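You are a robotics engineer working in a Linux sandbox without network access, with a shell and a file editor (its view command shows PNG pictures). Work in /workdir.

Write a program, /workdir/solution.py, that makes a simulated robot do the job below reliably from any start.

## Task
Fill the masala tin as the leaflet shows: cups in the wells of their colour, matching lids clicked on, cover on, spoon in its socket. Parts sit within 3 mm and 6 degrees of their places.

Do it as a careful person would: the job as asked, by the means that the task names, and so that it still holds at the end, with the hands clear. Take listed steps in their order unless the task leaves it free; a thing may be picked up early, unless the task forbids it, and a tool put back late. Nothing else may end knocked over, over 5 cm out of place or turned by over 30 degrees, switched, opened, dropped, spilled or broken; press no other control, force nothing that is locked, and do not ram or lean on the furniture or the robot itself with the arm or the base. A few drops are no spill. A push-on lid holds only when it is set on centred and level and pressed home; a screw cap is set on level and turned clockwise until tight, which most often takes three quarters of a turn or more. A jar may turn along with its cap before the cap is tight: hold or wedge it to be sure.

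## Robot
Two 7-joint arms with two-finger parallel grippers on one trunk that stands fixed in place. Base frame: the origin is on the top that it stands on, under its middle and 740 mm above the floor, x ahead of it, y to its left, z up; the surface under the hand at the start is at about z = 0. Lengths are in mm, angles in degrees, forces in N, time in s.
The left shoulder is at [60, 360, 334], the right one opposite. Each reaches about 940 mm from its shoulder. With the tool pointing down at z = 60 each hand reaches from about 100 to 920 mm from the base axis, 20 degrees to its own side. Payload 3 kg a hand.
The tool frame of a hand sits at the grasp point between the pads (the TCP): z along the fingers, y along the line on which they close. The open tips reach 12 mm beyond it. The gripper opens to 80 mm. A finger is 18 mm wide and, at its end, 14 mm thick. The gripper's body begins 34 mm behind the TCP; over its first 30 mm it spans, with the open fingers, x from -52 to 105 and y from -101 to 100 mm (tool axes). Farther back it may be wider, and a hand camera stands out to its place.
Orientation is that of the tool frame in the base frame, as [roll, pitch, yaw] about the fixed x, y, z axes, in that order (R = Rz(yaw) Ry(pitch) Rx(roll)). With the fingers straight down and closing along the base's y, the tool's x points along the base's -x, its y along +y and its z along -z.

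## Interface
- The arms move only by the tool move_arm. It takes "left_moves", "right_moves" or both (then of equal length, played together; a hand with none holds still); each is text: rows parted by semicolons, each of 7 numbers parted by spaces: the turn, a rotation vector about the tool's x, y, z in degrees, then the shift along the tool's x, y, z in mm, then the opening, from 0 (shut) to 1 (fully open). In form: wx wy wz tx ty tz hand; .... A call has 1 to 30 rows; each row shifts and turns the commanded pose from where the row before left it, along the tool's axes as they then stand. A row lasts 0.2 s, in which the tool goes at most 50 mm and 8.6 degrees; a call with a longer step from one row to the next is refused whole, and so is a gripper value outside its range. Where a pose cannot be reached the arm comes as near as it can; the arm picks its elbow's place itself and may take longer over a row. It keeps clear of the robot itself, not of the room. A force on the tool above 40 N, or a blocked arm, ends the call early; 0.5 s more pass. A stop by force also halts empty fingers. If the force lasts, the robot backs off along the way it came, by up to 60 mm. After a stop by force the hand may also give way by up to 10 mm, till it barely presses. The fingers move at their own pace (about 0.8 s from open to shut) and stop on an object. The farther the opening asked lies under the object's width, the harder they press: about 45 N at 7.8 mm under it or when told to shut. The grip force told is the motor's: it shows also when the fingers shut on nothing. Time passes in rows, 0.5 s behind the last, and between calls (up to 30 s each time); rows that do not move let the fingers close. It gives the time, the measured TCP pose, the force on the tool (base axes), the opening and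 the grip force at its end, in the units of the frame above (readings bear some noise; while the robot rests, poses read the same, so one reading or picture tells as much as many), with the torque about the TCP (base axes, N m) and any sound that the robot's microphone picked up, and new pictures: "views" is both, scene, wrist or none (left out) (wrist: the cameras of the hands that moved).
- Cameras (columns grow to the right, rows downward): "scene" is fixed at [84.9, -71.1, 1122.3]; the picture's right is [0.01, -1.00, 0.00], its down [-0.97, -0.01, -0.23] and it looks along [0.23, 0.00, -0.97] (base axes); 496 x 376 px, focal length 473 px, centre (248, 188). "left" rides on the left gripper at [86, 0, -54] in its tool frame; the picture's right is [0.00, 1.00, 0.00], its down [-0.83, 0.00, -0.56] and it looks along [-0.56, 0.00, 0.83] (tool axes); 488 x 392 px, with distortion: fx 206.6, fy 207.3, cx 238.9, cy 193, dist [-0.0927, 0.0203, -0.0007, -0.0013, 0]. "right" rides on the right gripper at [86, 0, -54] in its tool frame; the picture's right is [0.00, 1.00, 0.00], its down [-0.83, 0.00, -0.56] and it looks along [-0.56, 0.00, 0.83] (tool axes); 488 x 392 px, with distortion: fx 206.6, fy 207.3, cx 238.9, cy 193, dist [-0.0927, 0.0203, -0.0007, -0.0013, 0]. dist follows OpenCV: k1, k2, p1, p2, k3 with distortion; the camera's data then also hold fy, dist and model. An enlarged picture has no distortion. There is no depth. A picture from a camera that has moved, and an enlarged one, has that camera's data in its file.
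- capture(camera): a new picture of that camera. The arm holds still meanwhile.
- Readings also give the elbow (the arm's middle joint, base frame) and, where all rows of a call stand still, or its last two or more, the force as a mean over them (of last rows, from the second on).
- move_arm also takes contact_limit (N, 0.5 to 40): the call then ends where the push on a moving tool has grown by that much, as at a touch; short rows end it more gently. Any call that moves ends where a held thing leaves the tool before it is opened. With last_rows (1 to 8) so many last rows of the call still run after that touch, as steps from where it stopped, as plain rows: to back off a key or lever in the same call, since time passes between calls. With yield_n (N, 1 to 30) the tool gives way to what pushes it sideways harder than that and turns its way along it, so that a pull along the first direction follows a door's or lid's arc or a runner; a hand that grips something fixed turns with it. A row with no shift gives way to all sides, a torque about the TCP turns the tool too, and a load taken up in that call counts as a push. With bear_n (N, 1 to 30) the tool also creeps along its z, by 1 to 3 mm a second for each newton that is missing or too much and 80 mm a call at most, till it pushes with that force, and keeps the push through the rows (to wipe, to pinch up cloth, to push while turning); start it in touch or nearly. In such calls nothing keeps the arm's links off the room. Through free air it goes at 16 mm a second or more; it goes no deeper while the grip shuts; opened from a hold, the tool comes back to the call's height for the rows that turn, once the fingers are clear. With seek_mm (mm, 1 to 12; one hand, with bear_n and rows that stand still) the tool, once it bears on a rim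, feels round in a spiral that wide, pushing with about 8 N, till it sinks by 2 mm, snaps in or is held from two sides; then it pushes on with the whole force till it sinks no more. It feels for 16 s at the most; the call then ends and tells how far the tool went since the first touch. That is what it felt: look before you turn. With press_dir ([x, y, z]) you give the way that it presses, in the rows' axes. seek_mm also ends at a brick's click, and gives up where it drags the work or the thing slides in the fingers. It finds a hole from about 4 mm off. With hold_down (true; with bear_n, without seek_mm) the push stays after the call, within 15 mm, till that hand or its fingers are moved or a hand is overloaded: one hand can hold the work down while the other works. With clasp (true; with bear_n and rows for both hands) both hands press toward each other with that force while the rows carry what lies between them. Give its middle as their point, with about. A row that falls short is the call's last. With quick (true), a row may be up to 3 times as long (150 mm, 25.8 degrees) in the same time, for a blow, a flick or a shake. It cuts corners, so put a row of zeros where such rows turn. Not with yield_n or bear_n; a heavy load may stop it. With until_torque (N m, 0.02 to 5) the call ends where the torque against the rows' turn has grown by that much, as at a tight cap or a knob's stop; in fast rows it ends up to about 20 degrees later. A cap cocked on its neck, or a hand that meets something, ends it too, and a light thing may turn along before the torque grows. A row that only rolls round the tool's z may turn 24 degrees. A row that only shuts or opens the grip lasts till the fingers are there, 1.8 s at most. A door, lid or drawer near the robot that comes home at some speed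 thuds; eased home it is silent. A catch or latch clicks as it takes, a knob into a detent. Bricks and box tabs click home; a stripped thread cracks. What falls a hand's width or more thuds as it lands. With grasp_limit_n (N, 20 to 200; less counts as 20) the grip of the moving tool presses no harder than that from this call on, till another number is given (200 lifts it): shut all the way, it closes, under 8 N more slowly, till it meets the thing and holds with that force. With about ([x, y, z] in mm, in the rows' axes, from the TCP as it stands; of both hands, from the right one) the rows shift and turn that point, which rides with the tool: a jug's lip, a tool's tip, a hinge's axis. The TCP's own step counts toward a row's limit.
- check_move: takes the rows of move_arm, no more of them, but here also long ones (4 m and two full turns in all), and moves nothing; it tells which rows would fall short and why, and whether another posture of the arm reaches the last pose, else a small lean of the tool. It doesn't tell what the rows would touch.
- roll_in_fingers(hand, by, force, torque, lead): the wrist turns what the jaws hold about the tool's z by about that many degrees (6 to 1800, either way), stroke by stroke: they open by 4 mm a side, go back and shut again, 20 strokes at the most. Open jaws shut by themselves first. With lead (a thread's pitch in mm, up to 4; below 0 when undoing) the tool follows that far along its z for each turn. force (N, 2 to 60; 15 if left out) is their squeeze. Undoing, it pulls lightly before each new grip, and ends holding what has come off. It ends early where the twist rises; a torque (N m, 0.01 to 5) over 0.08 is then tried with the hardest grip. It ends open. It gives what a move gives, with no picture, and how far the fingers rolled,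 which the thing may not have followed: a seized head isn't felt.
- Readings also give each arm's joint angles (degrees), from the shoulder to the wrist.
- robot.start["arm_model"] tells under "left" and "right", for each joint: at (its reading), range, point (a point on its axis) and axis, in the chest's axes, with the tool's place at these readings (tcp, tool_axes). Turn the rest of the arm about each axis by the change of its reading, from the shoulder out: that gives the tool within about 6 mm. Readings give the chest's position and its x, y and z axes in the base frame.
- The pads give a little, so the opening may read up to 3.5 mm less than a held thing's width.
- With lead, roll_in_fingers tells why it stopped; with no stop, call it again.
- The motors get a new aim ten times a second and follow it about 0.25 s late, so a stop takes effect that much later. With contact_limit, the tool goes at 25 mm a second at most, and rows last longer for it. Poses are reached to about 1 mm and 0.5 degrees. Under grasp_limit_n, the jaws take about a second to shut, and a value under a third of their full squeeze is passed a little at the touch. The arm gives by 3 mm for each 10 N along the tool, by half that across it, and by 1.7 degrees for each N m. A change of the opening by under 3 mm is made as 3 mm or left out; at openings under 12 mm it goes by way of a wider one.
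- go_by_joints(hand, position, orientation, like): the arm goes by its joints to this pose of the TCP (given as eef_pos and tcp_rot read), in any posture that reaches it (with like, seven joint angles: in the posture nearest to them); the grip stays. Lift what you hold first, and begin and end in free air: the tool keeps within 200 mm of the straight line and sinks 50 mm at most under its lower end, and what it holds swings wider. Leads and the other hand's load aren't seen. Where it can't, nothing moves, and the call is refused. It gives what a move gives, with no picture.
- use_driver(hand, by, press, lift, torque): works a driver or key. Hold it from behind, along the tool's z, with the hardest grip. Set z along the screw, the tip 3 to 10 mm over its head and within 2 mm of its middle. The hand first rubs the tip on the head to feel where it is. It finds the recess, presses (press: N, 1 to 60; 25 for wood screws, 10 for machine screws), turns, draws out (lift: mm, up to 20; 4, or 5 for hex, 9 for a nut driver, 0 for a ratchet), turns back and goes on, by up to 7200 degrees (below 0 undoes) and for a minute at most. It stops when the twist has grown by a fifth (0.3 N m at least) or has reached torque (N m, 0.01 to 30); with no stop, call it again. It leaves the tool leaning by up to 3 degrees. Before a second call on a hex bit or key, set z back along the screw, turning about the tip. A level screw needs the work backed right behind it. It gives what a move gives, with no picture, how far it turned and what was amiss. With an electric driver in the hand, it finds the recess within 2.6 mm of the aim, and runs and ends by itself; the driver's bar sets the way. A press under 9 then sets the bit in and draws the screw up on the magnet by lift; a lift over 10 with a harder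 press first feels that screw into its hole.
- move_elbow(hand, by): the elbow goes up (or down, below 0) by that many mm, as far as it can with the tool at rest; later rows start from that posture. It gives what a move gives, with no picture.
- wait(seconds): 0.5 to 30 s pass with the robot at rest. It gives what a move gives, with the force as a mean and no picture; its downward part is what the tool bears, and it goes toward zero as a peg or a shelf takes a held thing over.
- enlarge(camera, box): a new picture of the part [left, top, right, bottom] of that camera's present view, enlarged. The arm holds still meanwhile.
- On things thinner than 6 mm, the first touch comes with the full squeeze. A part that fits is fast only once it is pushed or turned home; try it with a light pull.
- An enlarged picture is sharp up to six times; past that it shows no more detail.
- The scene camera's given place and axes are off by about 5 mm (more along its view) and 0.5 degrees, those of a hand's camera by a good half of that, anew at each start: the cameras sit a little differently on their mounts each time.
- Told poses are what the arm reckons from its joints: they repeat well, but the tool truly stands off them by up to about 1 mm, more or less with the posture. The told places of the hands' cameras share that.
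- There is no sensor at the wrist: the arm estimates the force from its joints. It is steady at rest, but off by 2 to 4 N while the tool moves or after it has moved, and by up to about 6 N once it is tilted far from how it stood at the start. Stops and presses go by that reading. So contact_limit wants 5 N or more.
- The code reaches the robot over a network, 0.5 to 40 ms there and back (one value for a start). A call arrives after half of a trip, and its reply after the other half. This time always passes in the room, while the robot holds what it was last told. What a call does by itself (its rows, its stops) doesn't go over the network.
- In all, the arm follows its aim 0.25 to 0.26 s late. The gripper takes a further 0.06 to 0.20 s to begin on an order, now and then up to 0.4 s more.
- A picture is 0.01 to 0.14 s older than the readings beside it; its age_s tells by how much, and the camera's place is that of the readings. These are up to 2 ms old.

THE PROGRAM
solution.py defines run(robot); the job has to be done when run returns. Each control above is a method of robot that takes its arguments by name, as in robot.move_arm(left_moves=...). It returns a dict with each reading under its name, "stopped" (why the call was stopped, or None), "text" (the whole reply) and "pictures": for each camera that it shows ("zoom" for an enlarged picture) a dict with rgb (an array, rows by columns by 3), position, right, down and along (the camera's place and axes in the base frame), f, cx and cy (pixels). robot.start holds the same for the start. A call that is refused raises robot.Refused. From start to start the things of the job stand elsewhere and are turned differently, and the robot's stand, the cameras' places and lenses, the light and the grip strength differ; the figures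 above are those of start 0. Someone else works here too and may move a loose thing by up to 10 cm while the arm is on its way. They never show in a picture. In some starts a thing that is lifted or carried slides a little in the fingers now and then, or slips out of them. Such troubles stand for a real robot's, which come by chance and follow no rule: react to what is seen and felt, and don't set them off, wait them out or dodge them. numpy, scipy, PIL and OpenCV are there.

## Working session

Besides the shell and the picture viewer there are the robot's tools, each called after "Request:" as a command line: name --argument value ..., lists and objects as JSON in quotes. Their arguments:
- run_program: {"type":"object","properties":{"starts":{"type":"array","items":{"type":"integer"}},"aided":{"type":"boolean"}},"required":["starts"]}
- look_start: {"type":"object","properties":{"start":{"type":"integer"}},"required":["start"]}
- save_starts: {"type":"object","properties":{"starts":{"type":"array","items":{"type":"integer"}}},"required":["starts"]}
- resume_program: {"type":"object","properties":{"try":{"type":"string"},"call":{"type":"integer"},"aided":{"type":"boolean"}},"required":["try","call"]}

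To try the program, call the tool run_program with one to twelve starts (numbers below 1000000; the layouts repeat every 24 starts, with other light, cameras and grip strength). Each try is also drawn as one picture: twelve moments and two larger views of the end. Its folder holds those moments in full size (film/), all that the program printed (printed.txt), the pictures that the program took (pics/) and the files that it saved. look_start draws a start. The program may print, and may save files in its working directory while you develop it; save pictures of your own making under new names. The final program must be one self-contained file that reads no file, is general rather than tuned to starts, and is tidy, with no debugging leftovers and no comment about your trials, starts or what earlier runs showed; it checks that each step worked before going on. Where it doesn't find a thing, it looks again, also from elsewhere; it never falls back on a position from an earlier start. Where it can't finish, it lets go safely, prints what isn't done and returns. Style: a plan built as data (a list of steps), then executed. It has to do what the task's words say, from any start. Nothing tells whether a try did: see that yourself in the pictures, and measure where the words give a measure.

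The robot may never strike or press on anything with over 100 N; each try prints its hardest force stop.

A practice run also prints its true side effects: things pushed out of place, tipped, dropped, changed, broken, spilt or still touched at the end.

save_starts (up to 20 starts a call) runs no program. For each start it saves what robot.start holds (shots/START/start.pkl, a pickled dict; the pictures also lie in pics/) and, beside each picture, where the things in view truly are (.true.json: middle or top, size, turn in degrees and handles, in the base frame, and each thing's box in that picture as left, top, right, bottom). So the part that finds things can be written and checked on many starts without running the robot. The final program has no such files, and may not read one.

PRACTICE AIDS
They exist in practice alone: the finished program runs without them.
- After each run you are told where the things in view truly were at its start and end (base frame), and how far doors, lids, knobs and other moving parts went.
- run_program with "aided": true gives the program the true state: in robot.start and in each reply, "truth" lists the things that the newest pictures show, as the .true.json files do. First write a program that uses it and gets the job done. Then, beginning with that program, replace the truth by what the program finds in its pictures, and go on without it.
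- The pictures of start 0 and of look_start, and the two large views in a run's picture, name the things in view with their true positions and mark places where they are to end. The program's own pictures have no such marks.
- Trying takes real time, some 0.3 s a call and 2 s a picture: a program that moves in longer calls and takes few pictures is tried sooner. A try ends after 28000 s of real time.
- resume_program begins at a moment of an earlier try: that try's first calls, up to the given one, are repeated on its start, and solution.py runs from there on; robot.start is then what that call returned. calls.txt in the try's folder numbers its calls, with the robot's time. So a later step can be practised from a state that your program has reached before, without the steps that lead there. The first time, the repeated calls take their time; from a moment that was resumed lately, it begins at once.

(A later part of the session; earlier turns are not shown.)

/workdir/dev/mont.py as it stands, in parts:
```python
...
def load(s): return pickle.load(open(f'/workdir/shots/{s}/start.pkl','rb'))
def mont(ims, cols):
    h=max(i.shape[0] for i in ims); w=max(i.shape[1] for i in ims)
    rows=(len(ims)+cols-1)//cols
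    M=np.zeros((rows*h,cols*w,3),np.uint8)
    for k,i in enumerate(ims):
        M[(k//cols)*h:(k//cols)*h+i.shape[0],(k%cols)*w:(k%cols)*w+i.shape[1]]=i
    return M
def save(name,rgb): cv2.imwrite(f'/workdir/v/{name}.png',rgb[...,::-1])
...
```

View /workdir/v/a.png

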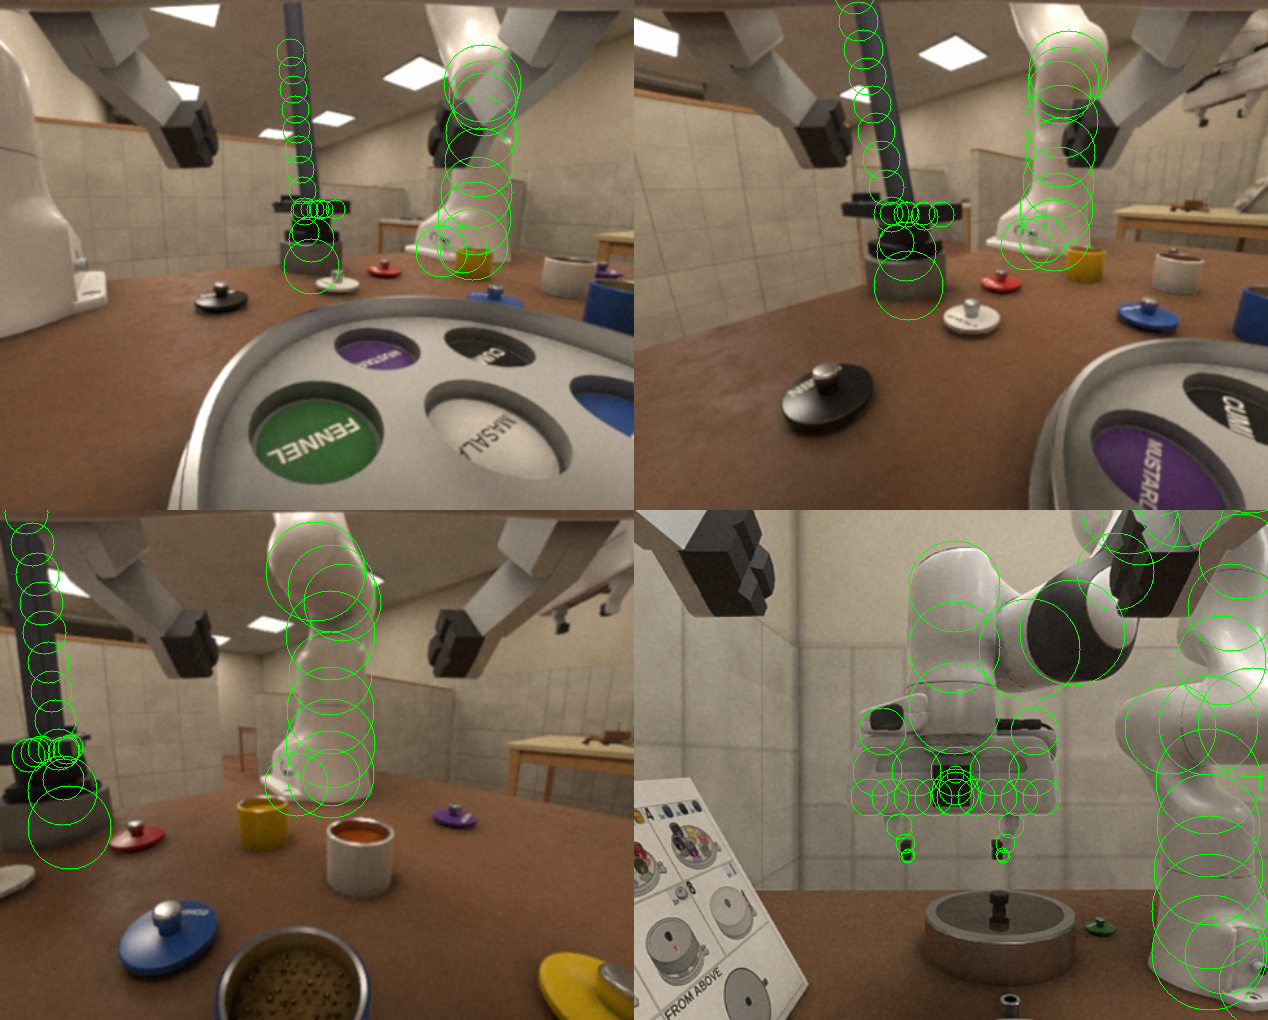

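```bash
cd /workdir; ls; ls src dev runs; cat src/00_head.py; cat src/10_kin.py
```

```text
dev
pics
runs
shots
solution.py
src
start0
v
dev:
e1.py
e2.py
e3.py
e4.py
e5.py
e6.py
g1.pkl
g1.py
g2.py
k1.py
m2.py
m3.py
mont.py
mp.py
vlib.py
xlib.py

runs:
002_start1
004_start19
004_start21
005_start20
006_start13
007_start13
008_start13
009_start16
010_start18

src:
00_head.py
10_kin.py
"""Fill the masala tin as its leaflet shows: cups, lids, cover, spoon.

The job is the list PLAN at the end of this file.  Each step finds its part with
the hand cameras, plans a clear way for one arm, moves the part and then checks
the result; a step that failed is tried again from what the cameras show then.

Lengths are in mm, angles in degrees.  A pose is (x, y, z, heading, pitch): the
heading is the way the hand's camera looks, and a positive pitch leans the hand
away from its camera's side, so that the camera rises.
"""
from dataclasses import dataclass, field
from itertools import product

import cv2
import numpy as np
from scipy.ndimage import maximum_filter
from scipy.optimize import least_squares, linear_sum_assignment
from scipy.spatial.transform import Rotation

# ------------------------------------------------------------------ the parts

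CUP_RADIUS, CUP_BORE, CUP_HEIGHT = 24.5, 22.5, 42.0
LID_RADIUS, LID_TOP, LID_KNOB, LID_HEIGHT = 25.0, 10.0, 7.0, 24.0
LID_SEAT = 40.0                      # underside of a lid that is home on a cup in the tin
TIN_RADIUS, TIN_LEDGE = 114.0, 16.0
RIM_RADIUS, RIM_BORE, RIM_TOP = 108.0, 105.0, 30.0
WELL_RING, WELL_RADIUS, WELL_TOP, WELL_FLOOR, LABEL_RADIUS = 69.0, 25.5, 14.0, 4.0, 23.2
SOCKET_ARM, SOCKET_RADIUS, SOCKET_BORE, SOCKET_TOP, SOCKET_FLOOR = 132.0, 10.5, 6.75, 36.0, 4.0
COVER_RADIUS, COVER_WINDOW, COVER_TOP, COVER_KNOB, COVER_HEIGHT = 112.5, 96.0, 62.0, 15.0, 86.0
SPOON_LENGTH, HANDLE_RADIUS, BOWL_LENGTH, BOWL_WIDTH = 105.0, 6.0, 31.0, 23.0
LEAFLET_LEAN, LEAFLET_HEIGHT = 0.58, 270.0      # it recedes by LEAN for each mm of height

SIDES = ("left", "right")
FULL_OPENING = 80.0


class Trouble(Exception):
    """A step went otherwise than planned; it may be tried again."""


def unit(angle):
    """Level unit vector(s) at this bearing."""
    angle = np.radians(angle)
    return np.stack([np.cos(angle), np.sin(angle)], -1)


def bearing(vector):
    return np.degrees(np.arctan2(vector[..., 1], vector[..., 0]))


def wrap(angle):
    return (np.asarray(angle) + 180.0) % 360.0 - 180.0


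def length(vector):
    return np.linalg.norm(vector, axis=-1)


def at_height(xy, z):
    xy = np.asarray(xy, float)
    return np.concatenate([xy, np.broadcast_to(z, xy.shape[:-1])[..., None]], -1)


def ring(radius, z, count):
    """Points round a level circle about the origin."""
    return at_height(radius * unit(np.arange(count) * 360.0 / count), z)


def raised(pose, height):
    return pose + np.multiply.outer(height, [0, 0, 1, 0, 0])


def tool_axes(pose):
    """Rotation matrices (the tool's axes as columns) of poses."""
    heading, pitch = np.radians(pose[..., 3]), np.radians(pose[..., 4])
    ch, sh, cp, sp = np.cos(heading), np.sin(heading), np.cos(pitch), np.sin(pitch)
    return np.stack([np.stack([-ch * cp, -sh * cp, sp], -1),
                     np.stack([-sh, ch, 0 * ch], -1),
                     np.stack([-ch * sp, -sh * sp, -cp], -1)], -1)


# ------------------------------------------------------ arm model and clearance

BODY_MARGIN, THING_MARGIN, JOINT_MARGIN = 22.0, 2.0, 3.0
AMPLE = 25.0                         # more slack than this is no better

# Spheres (x, y, z, radius) that wrap the gripper's body and camera, in tool axes.
PALM = np.array([(0, y, -52, 19) for y in np.linspace(-85, 85, 9)]
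                + [(0, y, -78, 25) for y in np.linspace(-77, 77, 5)]
                + [(0, y, -117, 24) for y in (-72, 78)]
                + [(-37, 0, -60, 22), (52, 0, -73, 11), (88, 0, -55, 21)], float)
# The post between the arms: its foot and bracket, then its leaning pole.
POST_FOOT = np.array([(0, 0, 5, 47), (0, 0, 50, 38)] + [(x, y, 98, 15) for x in (-10, 20, 50) for y in (-13, 13)], float)
POST_POLE = np.array([(-8 - 0.2 * z, 0, z, 24) for z in range(60, 900, 35)], float)


def hand_spheres(opening):
    fingers = [(x, side * (opening / 2 + y), z, radius) for side in (-1, 1)
               for x, y, z, radius in ((-3, 7, 5, 7), (3, 7, 5, 7), (0, 9, -7, 10), (0, 15, -24, 13))]
    return np.vstack([PALM, fingers])


def sphere_gap(these, those):
    """Least gap between two sets of spheres, for each case of the batch."""
    a, b = these[..., :3], those[..., :3]
    squared = (a * a).sum(-1)[..., :, None] + (b * b).sum(-1)[..., None, :] - 2 * a @ np.swapaxes(b, -1, -2)
    return (np.sqrt(np.maximum(squared, 0)) - these[..., :, None, 3] - those[..., None, :, 3]).min((-1, -2))


@dataclass
class Leaflet:
    """The standing leaflet, by the middle of its foot edge, that edge's bearing and half its width."""
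    foot: np.ndarray
    along: float
    half: float

    def gap(self, spheres):
        offset = spheres[..., :2] - self.foot
        z = spheres[..., 2]
        before = (LEAFLET_LEAN * z - offset @ unit(self.along - 90)) / np.hypot(1, LEAFLET_LEAN)
        beside = np.abs(offset @ unit(self.along)) - self.half
        apart = np.stack([before, beside, z - LEAFLET_HEIGHT], -1)
        return length(np.maximum(apart, 0)) + np.minimum(apart.max(-1), 0) - spheres[..., 3]


@dataclass
class Room:
    """What a moving arm has to keep clear of."""
    robot: np.ndarray                # spheres of the other arm and the pole
    columns: np.ndarray              # upright tubes on the table: x, y, bore, radius, top
    leaflet: Leaflet

    def gap(self, spheres):
        """Least gap from the spheres to the things in the room, for each case of the batch."""
        gaps = [self.leaflet.gap(spheres).min(-1), sphere_gap(spheres, POST_FOOT)]
        if len(self.columns):
            x, y, bore, radius, top = self.columns.T
            away = np.hypot(spheres[..., 0, None] - x, spheres[..., 1, None] - y)
            beside = np.maximum(np.maximum(away - radius, bore - away), 0)
            above = np.maximum(spheres[..., 2, None] - top, 0)
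            gaps.append((np.hypot(beside, above) - spheres[..., 3, None]).min((-1, -2)))
        return np.min(gaps, 0)


class Chain:
    """One arm's kinematics and shape, for batches of joint angles."""

    def __init__(self, model, chest):
        self.at, self.limits = np.array(model["at"]), np.array(model["range"])
        self.points = np.array(model["point"]) + chest
        self.axes = np.array(model["axis"])
        self.axes /= length(self.axes)[:, None]
        self.cross = np.cross(np.eye(3), self.axes[:, None])
        self.tool = np.eye(4)
        self.tool[:3, :3] = Rotation.from_matrix(np.array(model["tool_axes"]).T).as_matrix()
        self.tool[:3, 3] = np.array(model["tcp"]) + chest
        self.base = self.points[0, :2]
        self.sense = np.sign(self.axes[0, 2])

        shoulder, _, upper, elbow, wrist, _, flange = self.points
        up = -self.tool[:3, 2]
        fore = self.axes[4] * np.sign(self.axes[4] @ (elbow - wrist))
        parts = {
            "base": [(-1, at_height(self.base, z), r) for z, r in ((30, 78), (85, 78), (140, 74), (200, 70), (260, 72))]
                    + [(-1, at_height(self.base + (-45, y), 10), 58) for y in (-42, 42)]
                    + [(0, shoulder + s * self.axes[1], 68) for s in (-58, 0, 58)],
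            "upper": [(2, shoulder + t * (upper - shoulder), 62) for t in (0.3, 0.55, 0.8)],
            "elbow": [(3, elbow + s * self.axes[3], 64) for s in (-50, 50)] + [(4, wrist + d * fore, 60) for d in (310, 240)],
            "wrist": [(4, wrist + d * fore + s * self.axes[5], r) for d, s, r in ((160, 60, 42), (80, 75, 38), (0, 70, 50))]
                     + [(5, wrist, 55)] + [(5, flange + d * up, 46) for d in (160, 100, 40)],
        }
        flat = [(name, *sphere) for name, spheres in parts.items() for sphere in spheres]
        self.part = np.array([name for name, *_ in flat])
        self.link = np.array([link for _, link, _, _ in flat])
        self.centres = np.array([np.r_[centre, 1] for _, _, centre, _ in flat])
        self.radii = np.array([radius for *_, radius in flat], float)

    def links(self, joints):
        """Each link's displacement from the model's posture, then the fixed base's."""
        angle = np.radians(joints - self.at)[..., None, None]
        turn = np.eye(3) + np.sin(angle) * self.cross + (1 - np.cos(angle)) * (self.cross @ self.cross)
        moves = np.tile(np.eye(4), (len(joints), 8, 1, 1))
        moves[:, :7, :3, :3] = turn
        moves[:, :7, :3, 3] = self.points - (turn @ self.points[..., None])[..., 0]
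        for i in range(1, 7):
            moves[:, i] = moves[:, i - 1] @ moves[:, i]
        return moves

    def forward(self, joints):
        return self.links(joints)[:, 6] @ self.tool

    def solve(self, joints, poses, rounds):
        """Least joint motion toward the poses; also tells where they were reached."""
        wanted = tool_axes(poses)
        for i in range(rounds + 1):
            moves = self.links(joints)[:, :7]
            tool = moves[:, 6] @ self.tool
            shift = (poses[:, :3] - tool[:, :3, 3]) / 300
            turn = np.cross(tool[:, :3, :3], wanted, axis=1).sum(-1) / 2
            error = np.hstack([shift, turn])
            if i == rounds or np.abs(error).max() < 1e-3:
                break
            axes = (moves[..., :3, :3] @ self.axes[..., None])[..., 0]
            points = (moves[..., :3, :3] @ self.points[..., None])[..., 0] + moves[..., :3, 3]
            rates = np.concatenate([np.cross(axes, tool[:, None, :3, 3] - points) / 300, axes], -1)
            weights = np.linalg.solve(np.swapaxes(rates, 1, 2) @ rates + 1e-3 * np.eye(6), error[..., None])
            step = np.degrees(rates @ weights)[..., 0]
            step *= np.minimum(1, 25 / (np.abs(step).max(1, keepdims=True) + 1e-9))
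            joints = np.clip(joints + step, *self.limits.T)
        facing = (tool[:, :3, :3] * wanted).sum((1, 2)) > 2
        return joints, facing & (length(error) < 0.012)

    def natural(self, poses):
        """Elbow-up postures that point at the poses, as seeds for solve."""
        swing = bearing(poses[:, :2] - self.base)
        roll = wrap(self.sense * (swing - poses[:, 3]) - self.limits[6].mean()) + self.limits[6].mean()
        seeds = np.tile([0.0, 10, 0, 125, 0, 45, 0], (len(poses), 1))
        seeds[:, 0], seeds[:, 6] = self.sense * swing, roll
        return np.clip(seeds, *self.limits.T)

    def spheres(self, joints, opening, load=None):
        """Spheres of the arm's links, and of the hand with what it holds."""
        moves = self.links(joints)
        arm = (moves[:, self.link] @ self.centres[..., None])[..., 0]
        arm[..., 3] = self.radii
        local = hand_spheres(opening)
        local = np.broadcast_to(local, (len(joints), *local.shape))
        if load is not None:
            local = np.concatenate([local, np.broadcast_to(load, (len(joints), *load.shape[-2:]))], 1)
        tool = moves[:, 6] @ self.tool
        centres = local[..., :3] @ np.swapaxes(tool[:, :3, :3], 1, 2) + tool[:, None, :3, 3]
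        return arm, np.concatenate([centres, local[..., 3:]], -1)

    def slack(self, joints, room, opening, load=None):
        """How much room these postures leave, in mm or the like; below zero they won't do."""
        arm, hand = self.spheres(joints, opening, load)
        own, bare = arm[:, np.isin(self.part, ("base", "upper"))], hand[:, :len(hand_spheres(opening))]
        outer = np.concatenate([arm[:, self.part == "wrist"], bare], 1)
        limbs = arm[:, self.part != "base"]
        palm = hand[:, :len(PALM)]
        body = np.minimum(sphere_gap(outer, own), sphere_gap(np.concatenate([limbs, bare], 1), room.robot))
        body = np.minimum(body, sphere_gap(palm, arm[:, self.part == "elbow"]))
        things = np.minimum(room.gap(hand), room.gap(limbs) - 15)
        things = np.minimum(things, (palm[..., 2] - palm[..., 3]).min(1))
        things = np.minimum(things, (limbs[..., 2] - limbs[..., 3]).min(1) - 15)
        if load is not None:
            held = hand[:, bare.shape[1]:]
            things = np.minimum(things, np.minimum(sphere_gap(held, own), sphere_gap(held, room.robot)) + 8)
        ends = np.minimum(joints - self.limits[:, 0], self.limits[:, 1] - joints).min(1)
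        ends = np.minimum(ends, joints[:, 3] - 35)
        return np.min([body - BODY_MARGIN, 2.5 * (things - THING_MARGIN), 2.5 * (ends - JOINT_MARGIN)], 0).clip(None, AMPLE)

    def sweep(self, joints, ways, room, opening, load=None):
        """Follow a batch of ways (rows of poses) from these postures: the last postures and the least slack."""
        joints = np.array(np.broadcast_to(joints, (len(ways), 7)))
        least = np.full(len(ways), AMPLE)
        if load is not None:
            load = np.broadcast_to(load, (len(ways), *load.shape[-2:]))
        for leg in range(1, ways.shape[1]):
            start, change = ways[:, leg - 1], ways[:, leg] - ways[:, leg - 1]
            steps = int(max(length(change[:, :3]).max() / 30, length(change[:, 3:]).max() / 12)) + 1
            for share in np.arange(1, steps + 1) / steps:
                live = np.flatnonzero(least > -AMPLE)
                if len(live):
                    joints[live], reached = self.solve(joints[live], (start + share * change)[live], 4)
                    slack = self.slack(joints[live], room, opening, None if load is None else load[live])
                    least[live] = np.minimum(least[live], np.where(reached, slack, -np.inf))
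        return joints, least

    def swing(self, starts, ends, room, opening):
        """Least slack of moves by the joints; the tool has to stay near the straight line and not sink."""
        starts, ends = np.broadcast_arrays(np.atleast_2d(starts), np.atleast_2d(ends))
        shares = np.linspace(0, 1, int(np.abs(ends - starts).max() / 7) + 3)
        first, last = self.forward(starts)[:, :3, 3], self.forward(ends)[:, :3, 3]
        line = last - first
        least = np.full(len(starts), AMPLE)
        for share in shares[1:]:
            live = np.flatnonzero(least > -AMPLE)
            if not len(live):
                break
            joints = (starts + share * (ends - starts))[live]
            tool = self.forward(joints)[:, :3, 3]
            offset = tool - first[live]
            along = np.clip((offset * line[live]).sum(1) / (length(line[live]) ** 2 + 1e-9), 0, 1)
            stray = length(offset - along[:, None] * line[live])
            sunk = np.minimum(first, last)[live, 2] - tool[:, 2]
            least[live] = np.min([least[live], self.slack(joints, room, opening), 170 - stray, 40 - sunk], 0)
        return least
```

```bash
cd /workdir; cat dev/xlib.py; cat dev/vlib.py; cat dev/mont.py; cat dev/mp.py
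```

```text
import numpy as np, cv2, pickle, time, os
from scipy.spatial.transform import Rotation as Rot
LOG=[]
def log(*a):
    s=' '.join(str(np.round(x,2).tolist()) if isinstance(x,np.ndarray) else (f'{x:.2f}' if isinstance(x,float) else str(x)) for x in a)
    open('log.txt','a').write(s+'\n')
def down(h,pitch=0,roll=0):
    return Rot.from_euler('z',h,degrees=True).as_matrix()@Rot.from_euler('y',pitch,degrees=True).as_matrix()@Rot.from_euler('x',roll,degrees=True).as_matrix()@np.diag([-1.,1,-1])
class X:
    def __init__(s,robot):
        s.r=robot; s.last=dict(robot.start); s.open={h:s.last[h+'_gripper_width']/80 if s.last[h+'_gripper_force']<5 else 0. for h in('left','right')}
        s.open={h:min(1,v) for h,v in s.open.items()}
    def call(s,name,**k):
        r=getattr(s.r,name)(**k); s.last.update(r); return r
    def pose(s,h): return np.array(s.last[h+'_eef_pos'],float),Rot.from_euler('xyz',s.last[h+'_tcp_rot'],degrees=True).as_matrix()
    def rows(s,h,wps,step=45,turn=8,op=None):
        p,R=s.pose(h); out=[]; op=s.open[h] if op is None else op
        for q,Q in wps:
            q=np.array(q,float); Q=R if Q is None else Q
            w=Rot.from_matrix(R.T@Q).as_rotvec(degrees=True)
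            n=int(max(1,np.ceil(np.linalg.norm(q-p)/step),np.ceil(np.linalg.norm(w)/turn)))
            d=(q-p)/n; dR=Rot.from_rotvec(w/n,degrees=True).as_matrix()
            for i in range(n):
                out.append(list(w/n)+list(R.T@d)+[op]); R=R@dR
            p=q
        return out
    @staticmethod
    def txt(rows): return ';'.join(' '.join(f'{v:.3f}' for v in r) for r in rows)
    def go(s,h,*wps,step=45,turn=8,op=None,**k):
        if op is not None: s.open[h]=op
        rows=s.rows(h,wps,step,turn)
        while len(rows)>30:
            r=s.call('move_arm',**{h+'_moves':s.txt(rows[:30])}); rows=rows[30:]
        r=s.call('move_arm',**{h+'_moves':s.txt(rows)},**k)
        p,R=s.pose(h); Q=wps[-1][1]
        log('go',h,'t',r['t'],'to',np.array(wps[-1][0],float),'err',p-wps[-1][0],'rot',0 if Q is None else Rot.from_matrix(R.T@Q).as_rotvec(degrees=True),'F',r[h+'_contact_force'],'w',r[h+'_gripper_width'],r[h+'_gripper_force'],'stop',r['stopped'],s.extra(r))
        return r
    def extra(s,r):
        return [l for l in r['text'].split('\n') if not l.startswith(('t:','left_','right_','chest','left joints','right joints','pictures'))]
    def grip(s,h,op,**k):
        s.open[h]=op
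        r=s.call('move_arm',**{h+'_moves':f'0 0 0 0 0 0 {op}'},**k)
        log('grip',h,'t',r['t'],'w',r[h+'_gripper_width'],r[h+'_gripper_force'],'F',r[h+'_contact_force'],r['stopped'],s.extra(r)); return r
    def check(s,h,*wps):
        return s.r.check_move(**{h+'_moves':s.txt(s.rows(h,wps,1e9,170))})
    def truth(s):
        t=s.last['truth']; t=t['things'] if isinstance(t,dict) else t
        return {x['name']:x for x in t}
def proj(p,P):
    d=np.array(P,float)-p['position']; z=d@p['along']
    x,y=(d@p['right'])/z,(d@p['down'])/z
    if 'dist' in p:
        k=p['dist']; r2=x*x+y*y; f=1+k[0]*r2+k[1]*r2*r2
        x,y=x*f+2*k[2]*x*y+k[3]*(r2+2*x*x),y*f+k[2]*(r2+2*y*y)+2*k[3]*x*y
    return p['cx']+p['f']*x,p['cy']+p.get('fy',p['f'])*y
class Y(X):
    """poses as x,y,z,heading,pitch"""
    def __init__(s,robot):
        X.__init__(s,robot); s.hd={'left':0.,'right':0.}; s.D=[]
    def p5(s,h):
        p,R=s.pose(h); hd=np.degrees(np.arctan2(-R[0,1],R[1,1])); hd+=360*round((s.hd[h]-hd)/360)
        return np.r_[p,hd,np.degrees(np.arctan2(R[2,0],-R[2,2]))]
    def to(s,h,*ps,**k):
        a=s.p5(h); w=[]
        for b in ps:
            b=np.array(list(b)+[0]*(5-len(b)),float); n=int(max(1,np.ceil(abs(b-a)[3:].sum()/60)))
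            for i in range(1,n+1):
                c=a+(b-a)*i/n; w.append((c[:3],down(c[3],c[4])))
            a=b
        s.hd[h]=a[3]
        return s.go(h,*w,**k)
    def shot(s,tag,h,box=None):
        r=s.r.capture(camera=h) if box is None else s.r.enlarge(camera=h,box=box)
        if 'truth' in r: s.last['truth']=r['truth']
        p=list(r['pictures'].values())[0]; s.D.append((tag,h,s.pose(h),s.last[h+'_gripper_width'],p,r.get('truth')))
        pickle.dump(s.D,open('d.pkl','wb')); return p
    def tell(s,*names):
        T=s.truth(); log('   truth',[(n,T[n]['centre'],T[n]['yaw'],T[n]['tilt'],T[n]['foot_top_z']) for n in names if n in T])
import numpy as np, cv2, json, glob
from scipy.spatial.transform import Rotation as Rot
from scipy.optimize import least_squares
from mont import *
def loadpic(f):
    p=json.load(open(f[:-4]+'.json')); p={k:(np.array(v) if isinstance(v,list) else v) for k,v in p.items()}
    p['rgb']=cv2.imread(f)[...,::-1].copy(); return p
class V:
    def __init__(s,p,m=np.zeros(6),off=0.5):
        s.p=p; s.rgb=p['rgb']; s.im=cv2.GaussianBlur(p['rgb'].astype('f4'),(0,0),0.7); s.off=off; s.set(m)
    def set(s,m):
        p=s.p; A=np.array([p['right'],p['down'],p['along']])
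        s.o=p['position']+A.T@m[3:]; s.A=Rot.from_rotvec(m[:3],degrees=True).as_matrix().T@A
    def proj(s,P):
        p=s.p; d=(np.asarray(P,float)-s.o)@s.A.T; x,y=d[...,0]/d[...,2],d[...,1]/d[...,2]
        if 'dist' in p:
            k=p['dist']; r2=x*x+y*y; f=1+k[0]*r2+k[1]*r2*r2
            x,y=x*f+2*k[2]*x*y+k[3]*(r2+2*x*x),y*f+k[2]*(r2+2*y*y)+2*k[3]*x*y
        o=s.off if 'dist' in p else 0.5
        return np.stack([p['cx']-o+p['f']*x,p['cy']-o+p.get('fy',p['f'])*y],-1)
    def at(s,uv):
        sh=uv.shape[:-1]; u=uv.reshape(-1,sh[-1],2).astype('f4')
        return cv2.remap(s.im,u[...,0],u[...,1],cv2.INTER_LINEAR,borderValue=(np.nan,)*3).reshape(sh+(3,))
def circ(c,r,n=72):
    a=np.arange(n)*2*np.pi/n
    return np.asarray(c,float)+r*np.stack([np.cos(a),np.sin(a),0*a],-1)
def edges(v,c,r,reach,n=72,chroma=False):
    uv=v.proj(circ(c,r,n)); t=np.roll(uv,-1,0)-np.roll(uv,1,0); nr=np.stack([t[:,1],-t[:,0]],-1); nr/=np.linalg.norm(nr,axis=1)[:,None]
    d=np.arange(-reach-1,reach+1.01,.25); pr=v.at(uv[:,None]+d[None,:,None]*nr[:,None])
    if chroma: pr=pr-pr.mean(-1,keepdims=True)
    g=np.nan_to_num(np.linalg.norm(pr[:,8:]-pr[:,:-8],axis=-1)); k=g.argmax(1); ok=(k>0)&(k<g.shape[1]-1)&(g.max(1)>8)
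    return uv+d[4:-4][k][:,None]*nr,nr,ok
import pickle, numpy as np, cv2, sys
def load(s): return pickle.load(open(f'/workdir/shots/{s}/start.pkl','rb'))
def mont(ims, cols):
    h=max(i.shape[0] for i in ims); w=max(i.shape[1] for i in ims)
    rows=(len(ims)+cols-1)//cols
    M=np.zeros((rows*h,cols*w,3),np.uint8)
    for k,i in enumerate(ims):
        M[(k//cols)*h:(k//cols)*h+i.shape[0],(k%cols)*w:(k%cols)*w+i.shape[1]]=i
    return M
def save(name,rgb): cv2.imwrite(f'/workdir/v/{name}.png',rgb[...,::-1])
if __name__=='__main__':
    for g in range(2):
        ims=[]
        for s in range(g*6,g*6+6):
            im=load(s)['pictures']['scene']['rgb'].copy()
            cv2.putText(im,str(s),(5,20),0,0.7,(255,255,0),2); ims.append(im)
        save(f'scenes{g}',mont(ims,3))
import sys,glob,cv2,numpy as np
from mont import *
# usage: mp.py name cols scale files...
name=sys.argv[1]; cols=int(sys.argv[2]); sc=float(sys.argv[3])
ims=[cv2.imread(f)[...,::-1] for f in sys.argv[4:]]
if sc!=1: ims=[cv2.resize(i,None,fx=sc,fy=sc,interpolation=cv2.INTER_CUBIC if sc>1 else cv2.INTER_AREA) for i in ims]
save(name,mont(ims,cols))
```

```bash
cd /workdir; cat dev/k1.py; cat dev/e5.py; cat dev/e6.py; ls start0/pics; ls shots/0 shots/0/pics
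```

```text
exec(open('../src/00_head.py').read()+open('../src/10_kin.py').read())
import pickle,re,time
from mont import *
np.set_printoptions(suppress=True,linewidth=200,precision=1)
J,_,M=pickle.load(open('../runs/007_start13/d.pkl','rb'))
ch={s:Chain(M[s],np.array([0,0,334.])) for s in SIDES}
room=Room(POST_POLE,np.zeros((0,5)),Leaflet(np.array([2000.,0]),90,200))
def p5(r,h0):
    R=Rotation.from_euler('xyz',r['right_tcp_rot'],degrees=True).as_matrix(); h=np.degrees(np.arctan2(-R[0,1],R[1,1]))
    return np.r_[r['right_eef_pos'],h,0]
for a,b in zip(J[2:9],J[3:10]):
    qa=np.array([a[1]['right_joint angles']]); 
    q,s=ch['right'].sweep(qa,np.array([[p5(a[1],0),p5(b[1],0)]]),room,80)
    print(ch['right'].forward(qa)[0,:3,3]-a[1]['right_eef_pos'],q[0]-b[1]['right_joint angles'],s)
D,PR,M=pickle.load(open('../runs/008_start13/d.pkl','rb'))
ch={s:Chain(M[s],np.array([0,0,334.])) for s in SIDES}
from collections import defaultdict
out=defaultdict(list)
a,h=ch['left'].spheres(np.array([PR[0][2]]),80); room.robot=np.vstack([POST_POLE,a[0],h[0]])
for tag,qr,ql,w,t in PR:
    m=re.search(r'row (\d): (.*?); short by ([\d.]+)',t); hd=round(np.degrees(np.arctan2(-w[1][1][1,0],-w[1][1][0,0])))%360
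    A=np.r_[w[0][0],hd,0]; B=np.r_[w[1][0],hd,0]; E=B+(A-B)/length(A-B)*float(m[3])
    c=ch['right']; q=np.array([qr]); P=np.array([400,-100,200,70,0.])
    for u,v in ((P,A),(A,E)):
        for s in np.linspace(0,1,15): q,ok=c.solve(q,(u+s*(v-u))[None],4)
    out[(tag,tuple(w[0][0][:2]),hd)].append(int(c.slack(q,room,80)[0]))
for k,v in out.items(): print(k,v)
from xlib import proj
ims=[]
for i in (3,4,5,1):
    tag,h,L,R,p=D[i]; im=cv2.resize(p['rgb'],None,fx=1.3,fy=1.3)
    S=np.vstack([POST_FOOT,POST_POLE[:10],a[0][:10]]) if i>2 else None
    if i==1:
        c=ch['right']; P=np.array([[400,-200,200,90,0.]]); q,ok=c.solve(c.natural(P),P,30); x,y=c.spheres(q,80); S=np.vstack([x[0],y[0]])
    for s in S:
        u,v=proj(p,s[:3]); z=(s[:3]-p['position'])@p['along']
        if z>50: cv2.circle(im,(int(u*1.3),int(v*1.3)),int(s[3]*p['f']/z*1.3),(0,255,0),1)
    ims.append(im[::-1,::-1])
save('a',mont(ims,2))
def run(robot):
    x=Y(robot); T=x.truth(); h='right'
    b=T['masala tin base']; yaw=b['yaw']; u=lambda a:np.array([np.cos(np.radians(a)),np.sin(np.radians(a))])
    C=np.array(b['centre'][:2])-14.5*u(yaw)
    x.to('left',[500,400,300,20],[330,630,300,45])
    x.to(h,[450,-200,200,0])
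    for d in ('0 0 0','0 0 0','0.5 0 0','0.5 0 0','0 0.5 0','0 0 0.5','0 0 0'):
        r=x.call('move_arm',right_moves=f'0 0 0 {d} 1'); log(d,r['right_eef_pos'],r['right_tcp_rot'],r['t'])
    # cup
    c=T['mustard cup']['centre']; w=C+69*u(yaw+270)
    x.to(h,[450,0,150,30],[c[0],c[1],100,30]); x.shot('cup above',h)
    x.to(h,[c[0],c[1],32,30],step=25); x.shot('cup at',h)
    x.grip(h,0); x.to(h,[c[0],c[1],110,30],step=25); x.shot('cup held',h); x.tell('mustard cup')
    x.to(h,[*w,110,0],[*w,66,0]); x.shot('cup over',h); x.tell('mustard cup')
    x.to(h,[*w,50,0],step=10)
    x.to(h,[*w,30,0],step=5,contact_limit=8); x.shot('cup in',h); x.tell('mustard cup','masala tin base')
    r=x.call('move_arm',right_moves='0 0 0 0 0 0 0;0 0 0 0 0 0 0',bear_n=12,seek_mm=4); log('seek',r['t'],r['right_eef_pos'],r['right_contact_force'],r['stopped'],x.extra(r))
    x.grip(h,.72); p=x.p5(h); x.to(h,[p[0],p[1],110,0]); x.shot('cup left',h); x.tell('mustard cup','masala tin base')
    # lid
    c=T['mustard lid']['centre']; w=x.truth()['mustard cup']['centre'][:2]
    x.to(h,[c[0],c[1],110,60],[c[0],c[1],85,60],op=.5); x.shot('lid above',h)
    x.to(h,[c[0],c[1],24,60],step=25); x.shot('lid at',h)
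    x.grip(h,0); x.to(h,[c[0],c[1],110,60],step=25); x.shot('lid held',h); x.tell('mustard lid')
    x.to(h,[*w,110,0],[*w,85,0]); x.shot('lid over',h); x.tell('mustard lid')
    x.to(h,[*w,74,0],step=10)
    x.to(h,[*w,55,0],step=5,contact_limit=6); x.shot('lid on',h); x.tell('mustard lid','mustard cup')
    for n in (10,15,20,25,30):
        r=x.call('move_arm',right_moves=';'.join(['0 0 0 0 0 0 0']*5),bear_n=n); log('bear',n,r['t'],r['right_eef_pos'],r['right_contact_force'],r['stopped'],x.extra(r))
    x.shot('lid pressed',h); x.tell('mustard lid','mustard cup')
    x.grip(h,.4); p=x.p5(h); x.to(h,[p[0],p[1],130,0]); x.shot('lid left',h); x.tell('mustard lid','mustard cup')
    # cover
    c=T['masala tin cover']['centre']
    x.to(h,[c[0],c[1],200,0],op=.7); x.shot('cover above',h)
    x.to(h,[c[0],c[1],130,0]); x.shot('cover above',h)
    x.to(h,[c[0],c[1],77,0],step=25); x.shot('cover at',h)
    x.grip(h,0); x.to(h,[c[0],c[1],175,0],step=25); x.shot('cover held',h); x.tell('masala tin cover')
    x.to(h,[*C,175,0]);  x.shot('cover over',h); x.to(h,[*C,115,0],step=20); x.shot('cover over',h); x.tell('masala tin cover')
    x.to(h,[*C,80,0],step=5,contact_limit=8); x.shot('cover on',h); x.tell('masala tin cover','masala tin base')
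    for n in (10,20,30):
        r=x.call('move_arm',right_moves=';'.join(['0 0 0 0 0 0 0']*5),bear_n=n); log('bear',n,r['t'],r['right_eef_pos'],r['right_contact_force'],r['stopped'],x.extra(r))
    x.grip(h,.6); p=x.p5(h); x.to(h,[p[0],p[1],200,0]); x.shot('cover left',h); x.tell('masala tin cover','masala tin base')
    x.to(h,[470,-120,200,0],[560,-120,150,0,-20])
    p=x.shot('leaf',h)
    for P in ([655,-230,45],[650,-60,45],[700,-280,125]):
        a,b=proj(p,P); x.shot('leafz',h,[int(a-55),int(b-44),int(a+55),int(b+44)])
def run(robot):
    x=Y(robot); T=x.truth(); h='right'
    b=T['masala tin base']; yaw=b['yaw']; u=lambda a:np.array([np.cos(np.radians(a)),np.sin(np.radians(a))])
    C=np.array(b['centre'][:2])-14.5*u(yaw)
    x.to('left',[500,400,300,20],[330,630,300,45])
    def settle(p):
        for i in range(3):
            x.to(h,p,step=15)
            if np.abs(x.p5(h)-np.r_[p,0][:5])[:2].max()<.5: break
    def attempt(tag,w,z0,z1,op,names,seek=0,bear=0):
        settle([*w,z0,0]); a=x.p5(h); n=int((z0-z1)/4)
        r=x.call('move_arm',right_moves=';'.join([f'0 0 0 0 0 4 {op}']*n),contact_limit=8)
        log('##',tag,'from',a[:3],'to',r['right_eef_pos'],r['right_contact_force'],r['right_moment'],r['right_tcp_rot'],[l for l in x.extra(r) if 'stopped' not in l])
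        if bear:
            k={'seek_mm':seek} if seek else {}; t=r['t']
            r=x.call('move_arm',right_moves=';'.join([f'0 0 0 0 0 0 {op}']*(2 if seek else 8)),bear_n=bear,**k)
            log('##   bear',bear,seek,round(r['t']-t,1),r['right_eef_pos'],r['right_contact_force'],x.extra(r))
        x.shot(tag,h); T=x.truth(); log('##   ',[(T[n]['centre'],T[n]['tilt']) for n in names+['masala tin base']])
    def up(dz=20):
        p=x.p5(h); x.to(h,[p[0],p[1],p[2]+dz,0])
    def pick(n,z,op,hd=0,hz=110):
        c=T[n]['centre']; x.to(h,[c[0],c[1],hz,hd],op=op); settle([c[0],c[1],z,hd]); x.grip(h,0); x.to(h,[c[0],c[1],hz,hd],step=25)
    x.to(h,[450,-200,200,0])
    for n,a in (('mustard',270),('turmeric',90)):
        w=C+69*u(yaw+a); pick(n+' cup',32,1,30 if n=='mustard' else 80); x.to(h,[*w,110,0])
        if n=='mustard':
          for d in ([0,1.5],[0,2.5],[0,-2.5],[2,0],[-2,0],[3.5,0]):
            attempt(f'cup {d}',w+d,52,28,0,[n+' cup']); up()
          attempt('cup seek',w+[2.5,2],52,28,0,[n+' cup'],4,12)
        else: attempt('cup bear',w+[0,2.5],52,28,0,[n+' cup'],0,20); up(); attempt('cup',w,52,28,0,[n+' cup'])
        x.grip(h,.72); up(75)
    for n in ('mustard','turmeric'):
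        w=np.array(x.truth()[n+' cup']['centre'][:2]); pick(n+' lid',24,.5,60 if n=='mustard' else 30); x.to(h,[*w,110,0])
        if n=='mustard':
          for d in ([0,1.5],[0,2.5],[0,-2.5],[0,4]):
            attempt(f'lid {d}',w+d,76,56,0,[n+' lid',n+' cup']); up(12)
          attempt('lid bear',w+[0,2.5],76,56,0,[n+' lid',n+' cup'],0,28)
        else: attempt('lid seek',w+[3,2],76,56,0,[n+' lid',n+' cup'],5,28)
        x.grip(h,.4); up(60)
    x.to(h,[450,-200,200,0]); pick('masala tin cover',77,.7,0,175); x.to(h,[*C,175,0])
    for d in ([0,1.5],[0,2.5],[0,-2.5],[3.5,0]):
        attempt(f'cover {d}',C+d,114,82,0,['masala tin cover']); up(25)
    attempt('cover seek',C+[-3,-2],114,82,0,['masala tin cover'],5,12)
    x.grip(h,.6); up(80)
000_left.json
000_left.png
000_right.json
000_right.png
000_scene.json
000_scene.png
shots/0:
pics
start.pkl

shots/0/pics:
000_left.json
000_left.png
000_left.true.json
000_right.json
000_right.png
000_right.true.json
000_scene.json
000_scene.png
000_scene.true.json
```

Request:
look_start --start 0

```text
t: 0.0
left_eef_pos: [511.2, 136.6, 310.6]
left_tcp_rot: [180.0, 0.0, -179.9]
left_contact_force: [0.0, 0.0, 0.0]
left_moment: [0.0, 0.0, 0.0]
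left_gripper_width: 80.2
left_gripper_force: 0.2
left_joint angles: [13.8, -6.2, 12.2, 129.0, 1.6, 57.1, 25.2]
left_elbow: [99.8, 331.9, 656.9]
right_eef_pos: [566.9, -240.4, 255.3]
right_tcp_rot: [180.0, 0.0, 180.0]
right_contact_force: [0.0, 0.0, 0.0]
right_moment: [0.0, 0.0, 0.0]
right_gripper_width: 80.2
right_gripper_force: 0.1
right_joint angles: [8.4, 0.8, 4.9, 129.6, -0.1, 49.5, 13.4]
right_elbow: [145.0, -340.0, 649.0]
chest position: [-0.0, -0.1, 334.1]
chest axes: [[1.0, 0.0, 0.0], [0.0, 1.0, 0.0], [0.0, 0.0, 1.0]]
pictures: runs/011_start0/pics/000_scene.png, runs/011_start0/pics/000_right.png, runs/011_start0/pics/000_left.png
```

View /workdir/runs/011_start0/pics/000_scene.png

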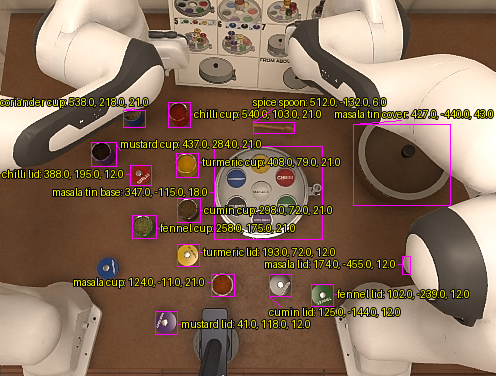

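```bash
cd /workdir/dev; python3 -c "
from mont import *
ims=[]
for s in (0,5,9):
    d=load(s)
    for c in ('scene','left','right'):
        im=d['pictures'][c]['rgb']; ims.append(im if c=='scene' else im[::-1,::-1])
save('a',mont(ims,3))
"; python3 - <<'E'
import json
t=json.load(open('/workdir/shots/0/pics/000_scene.true.json'))
print(type(t), (t if isinstance(t,list) else t.keys()))
E
```

```text
<class 'dict'> dict_keys(['time_s', 'things'])
```

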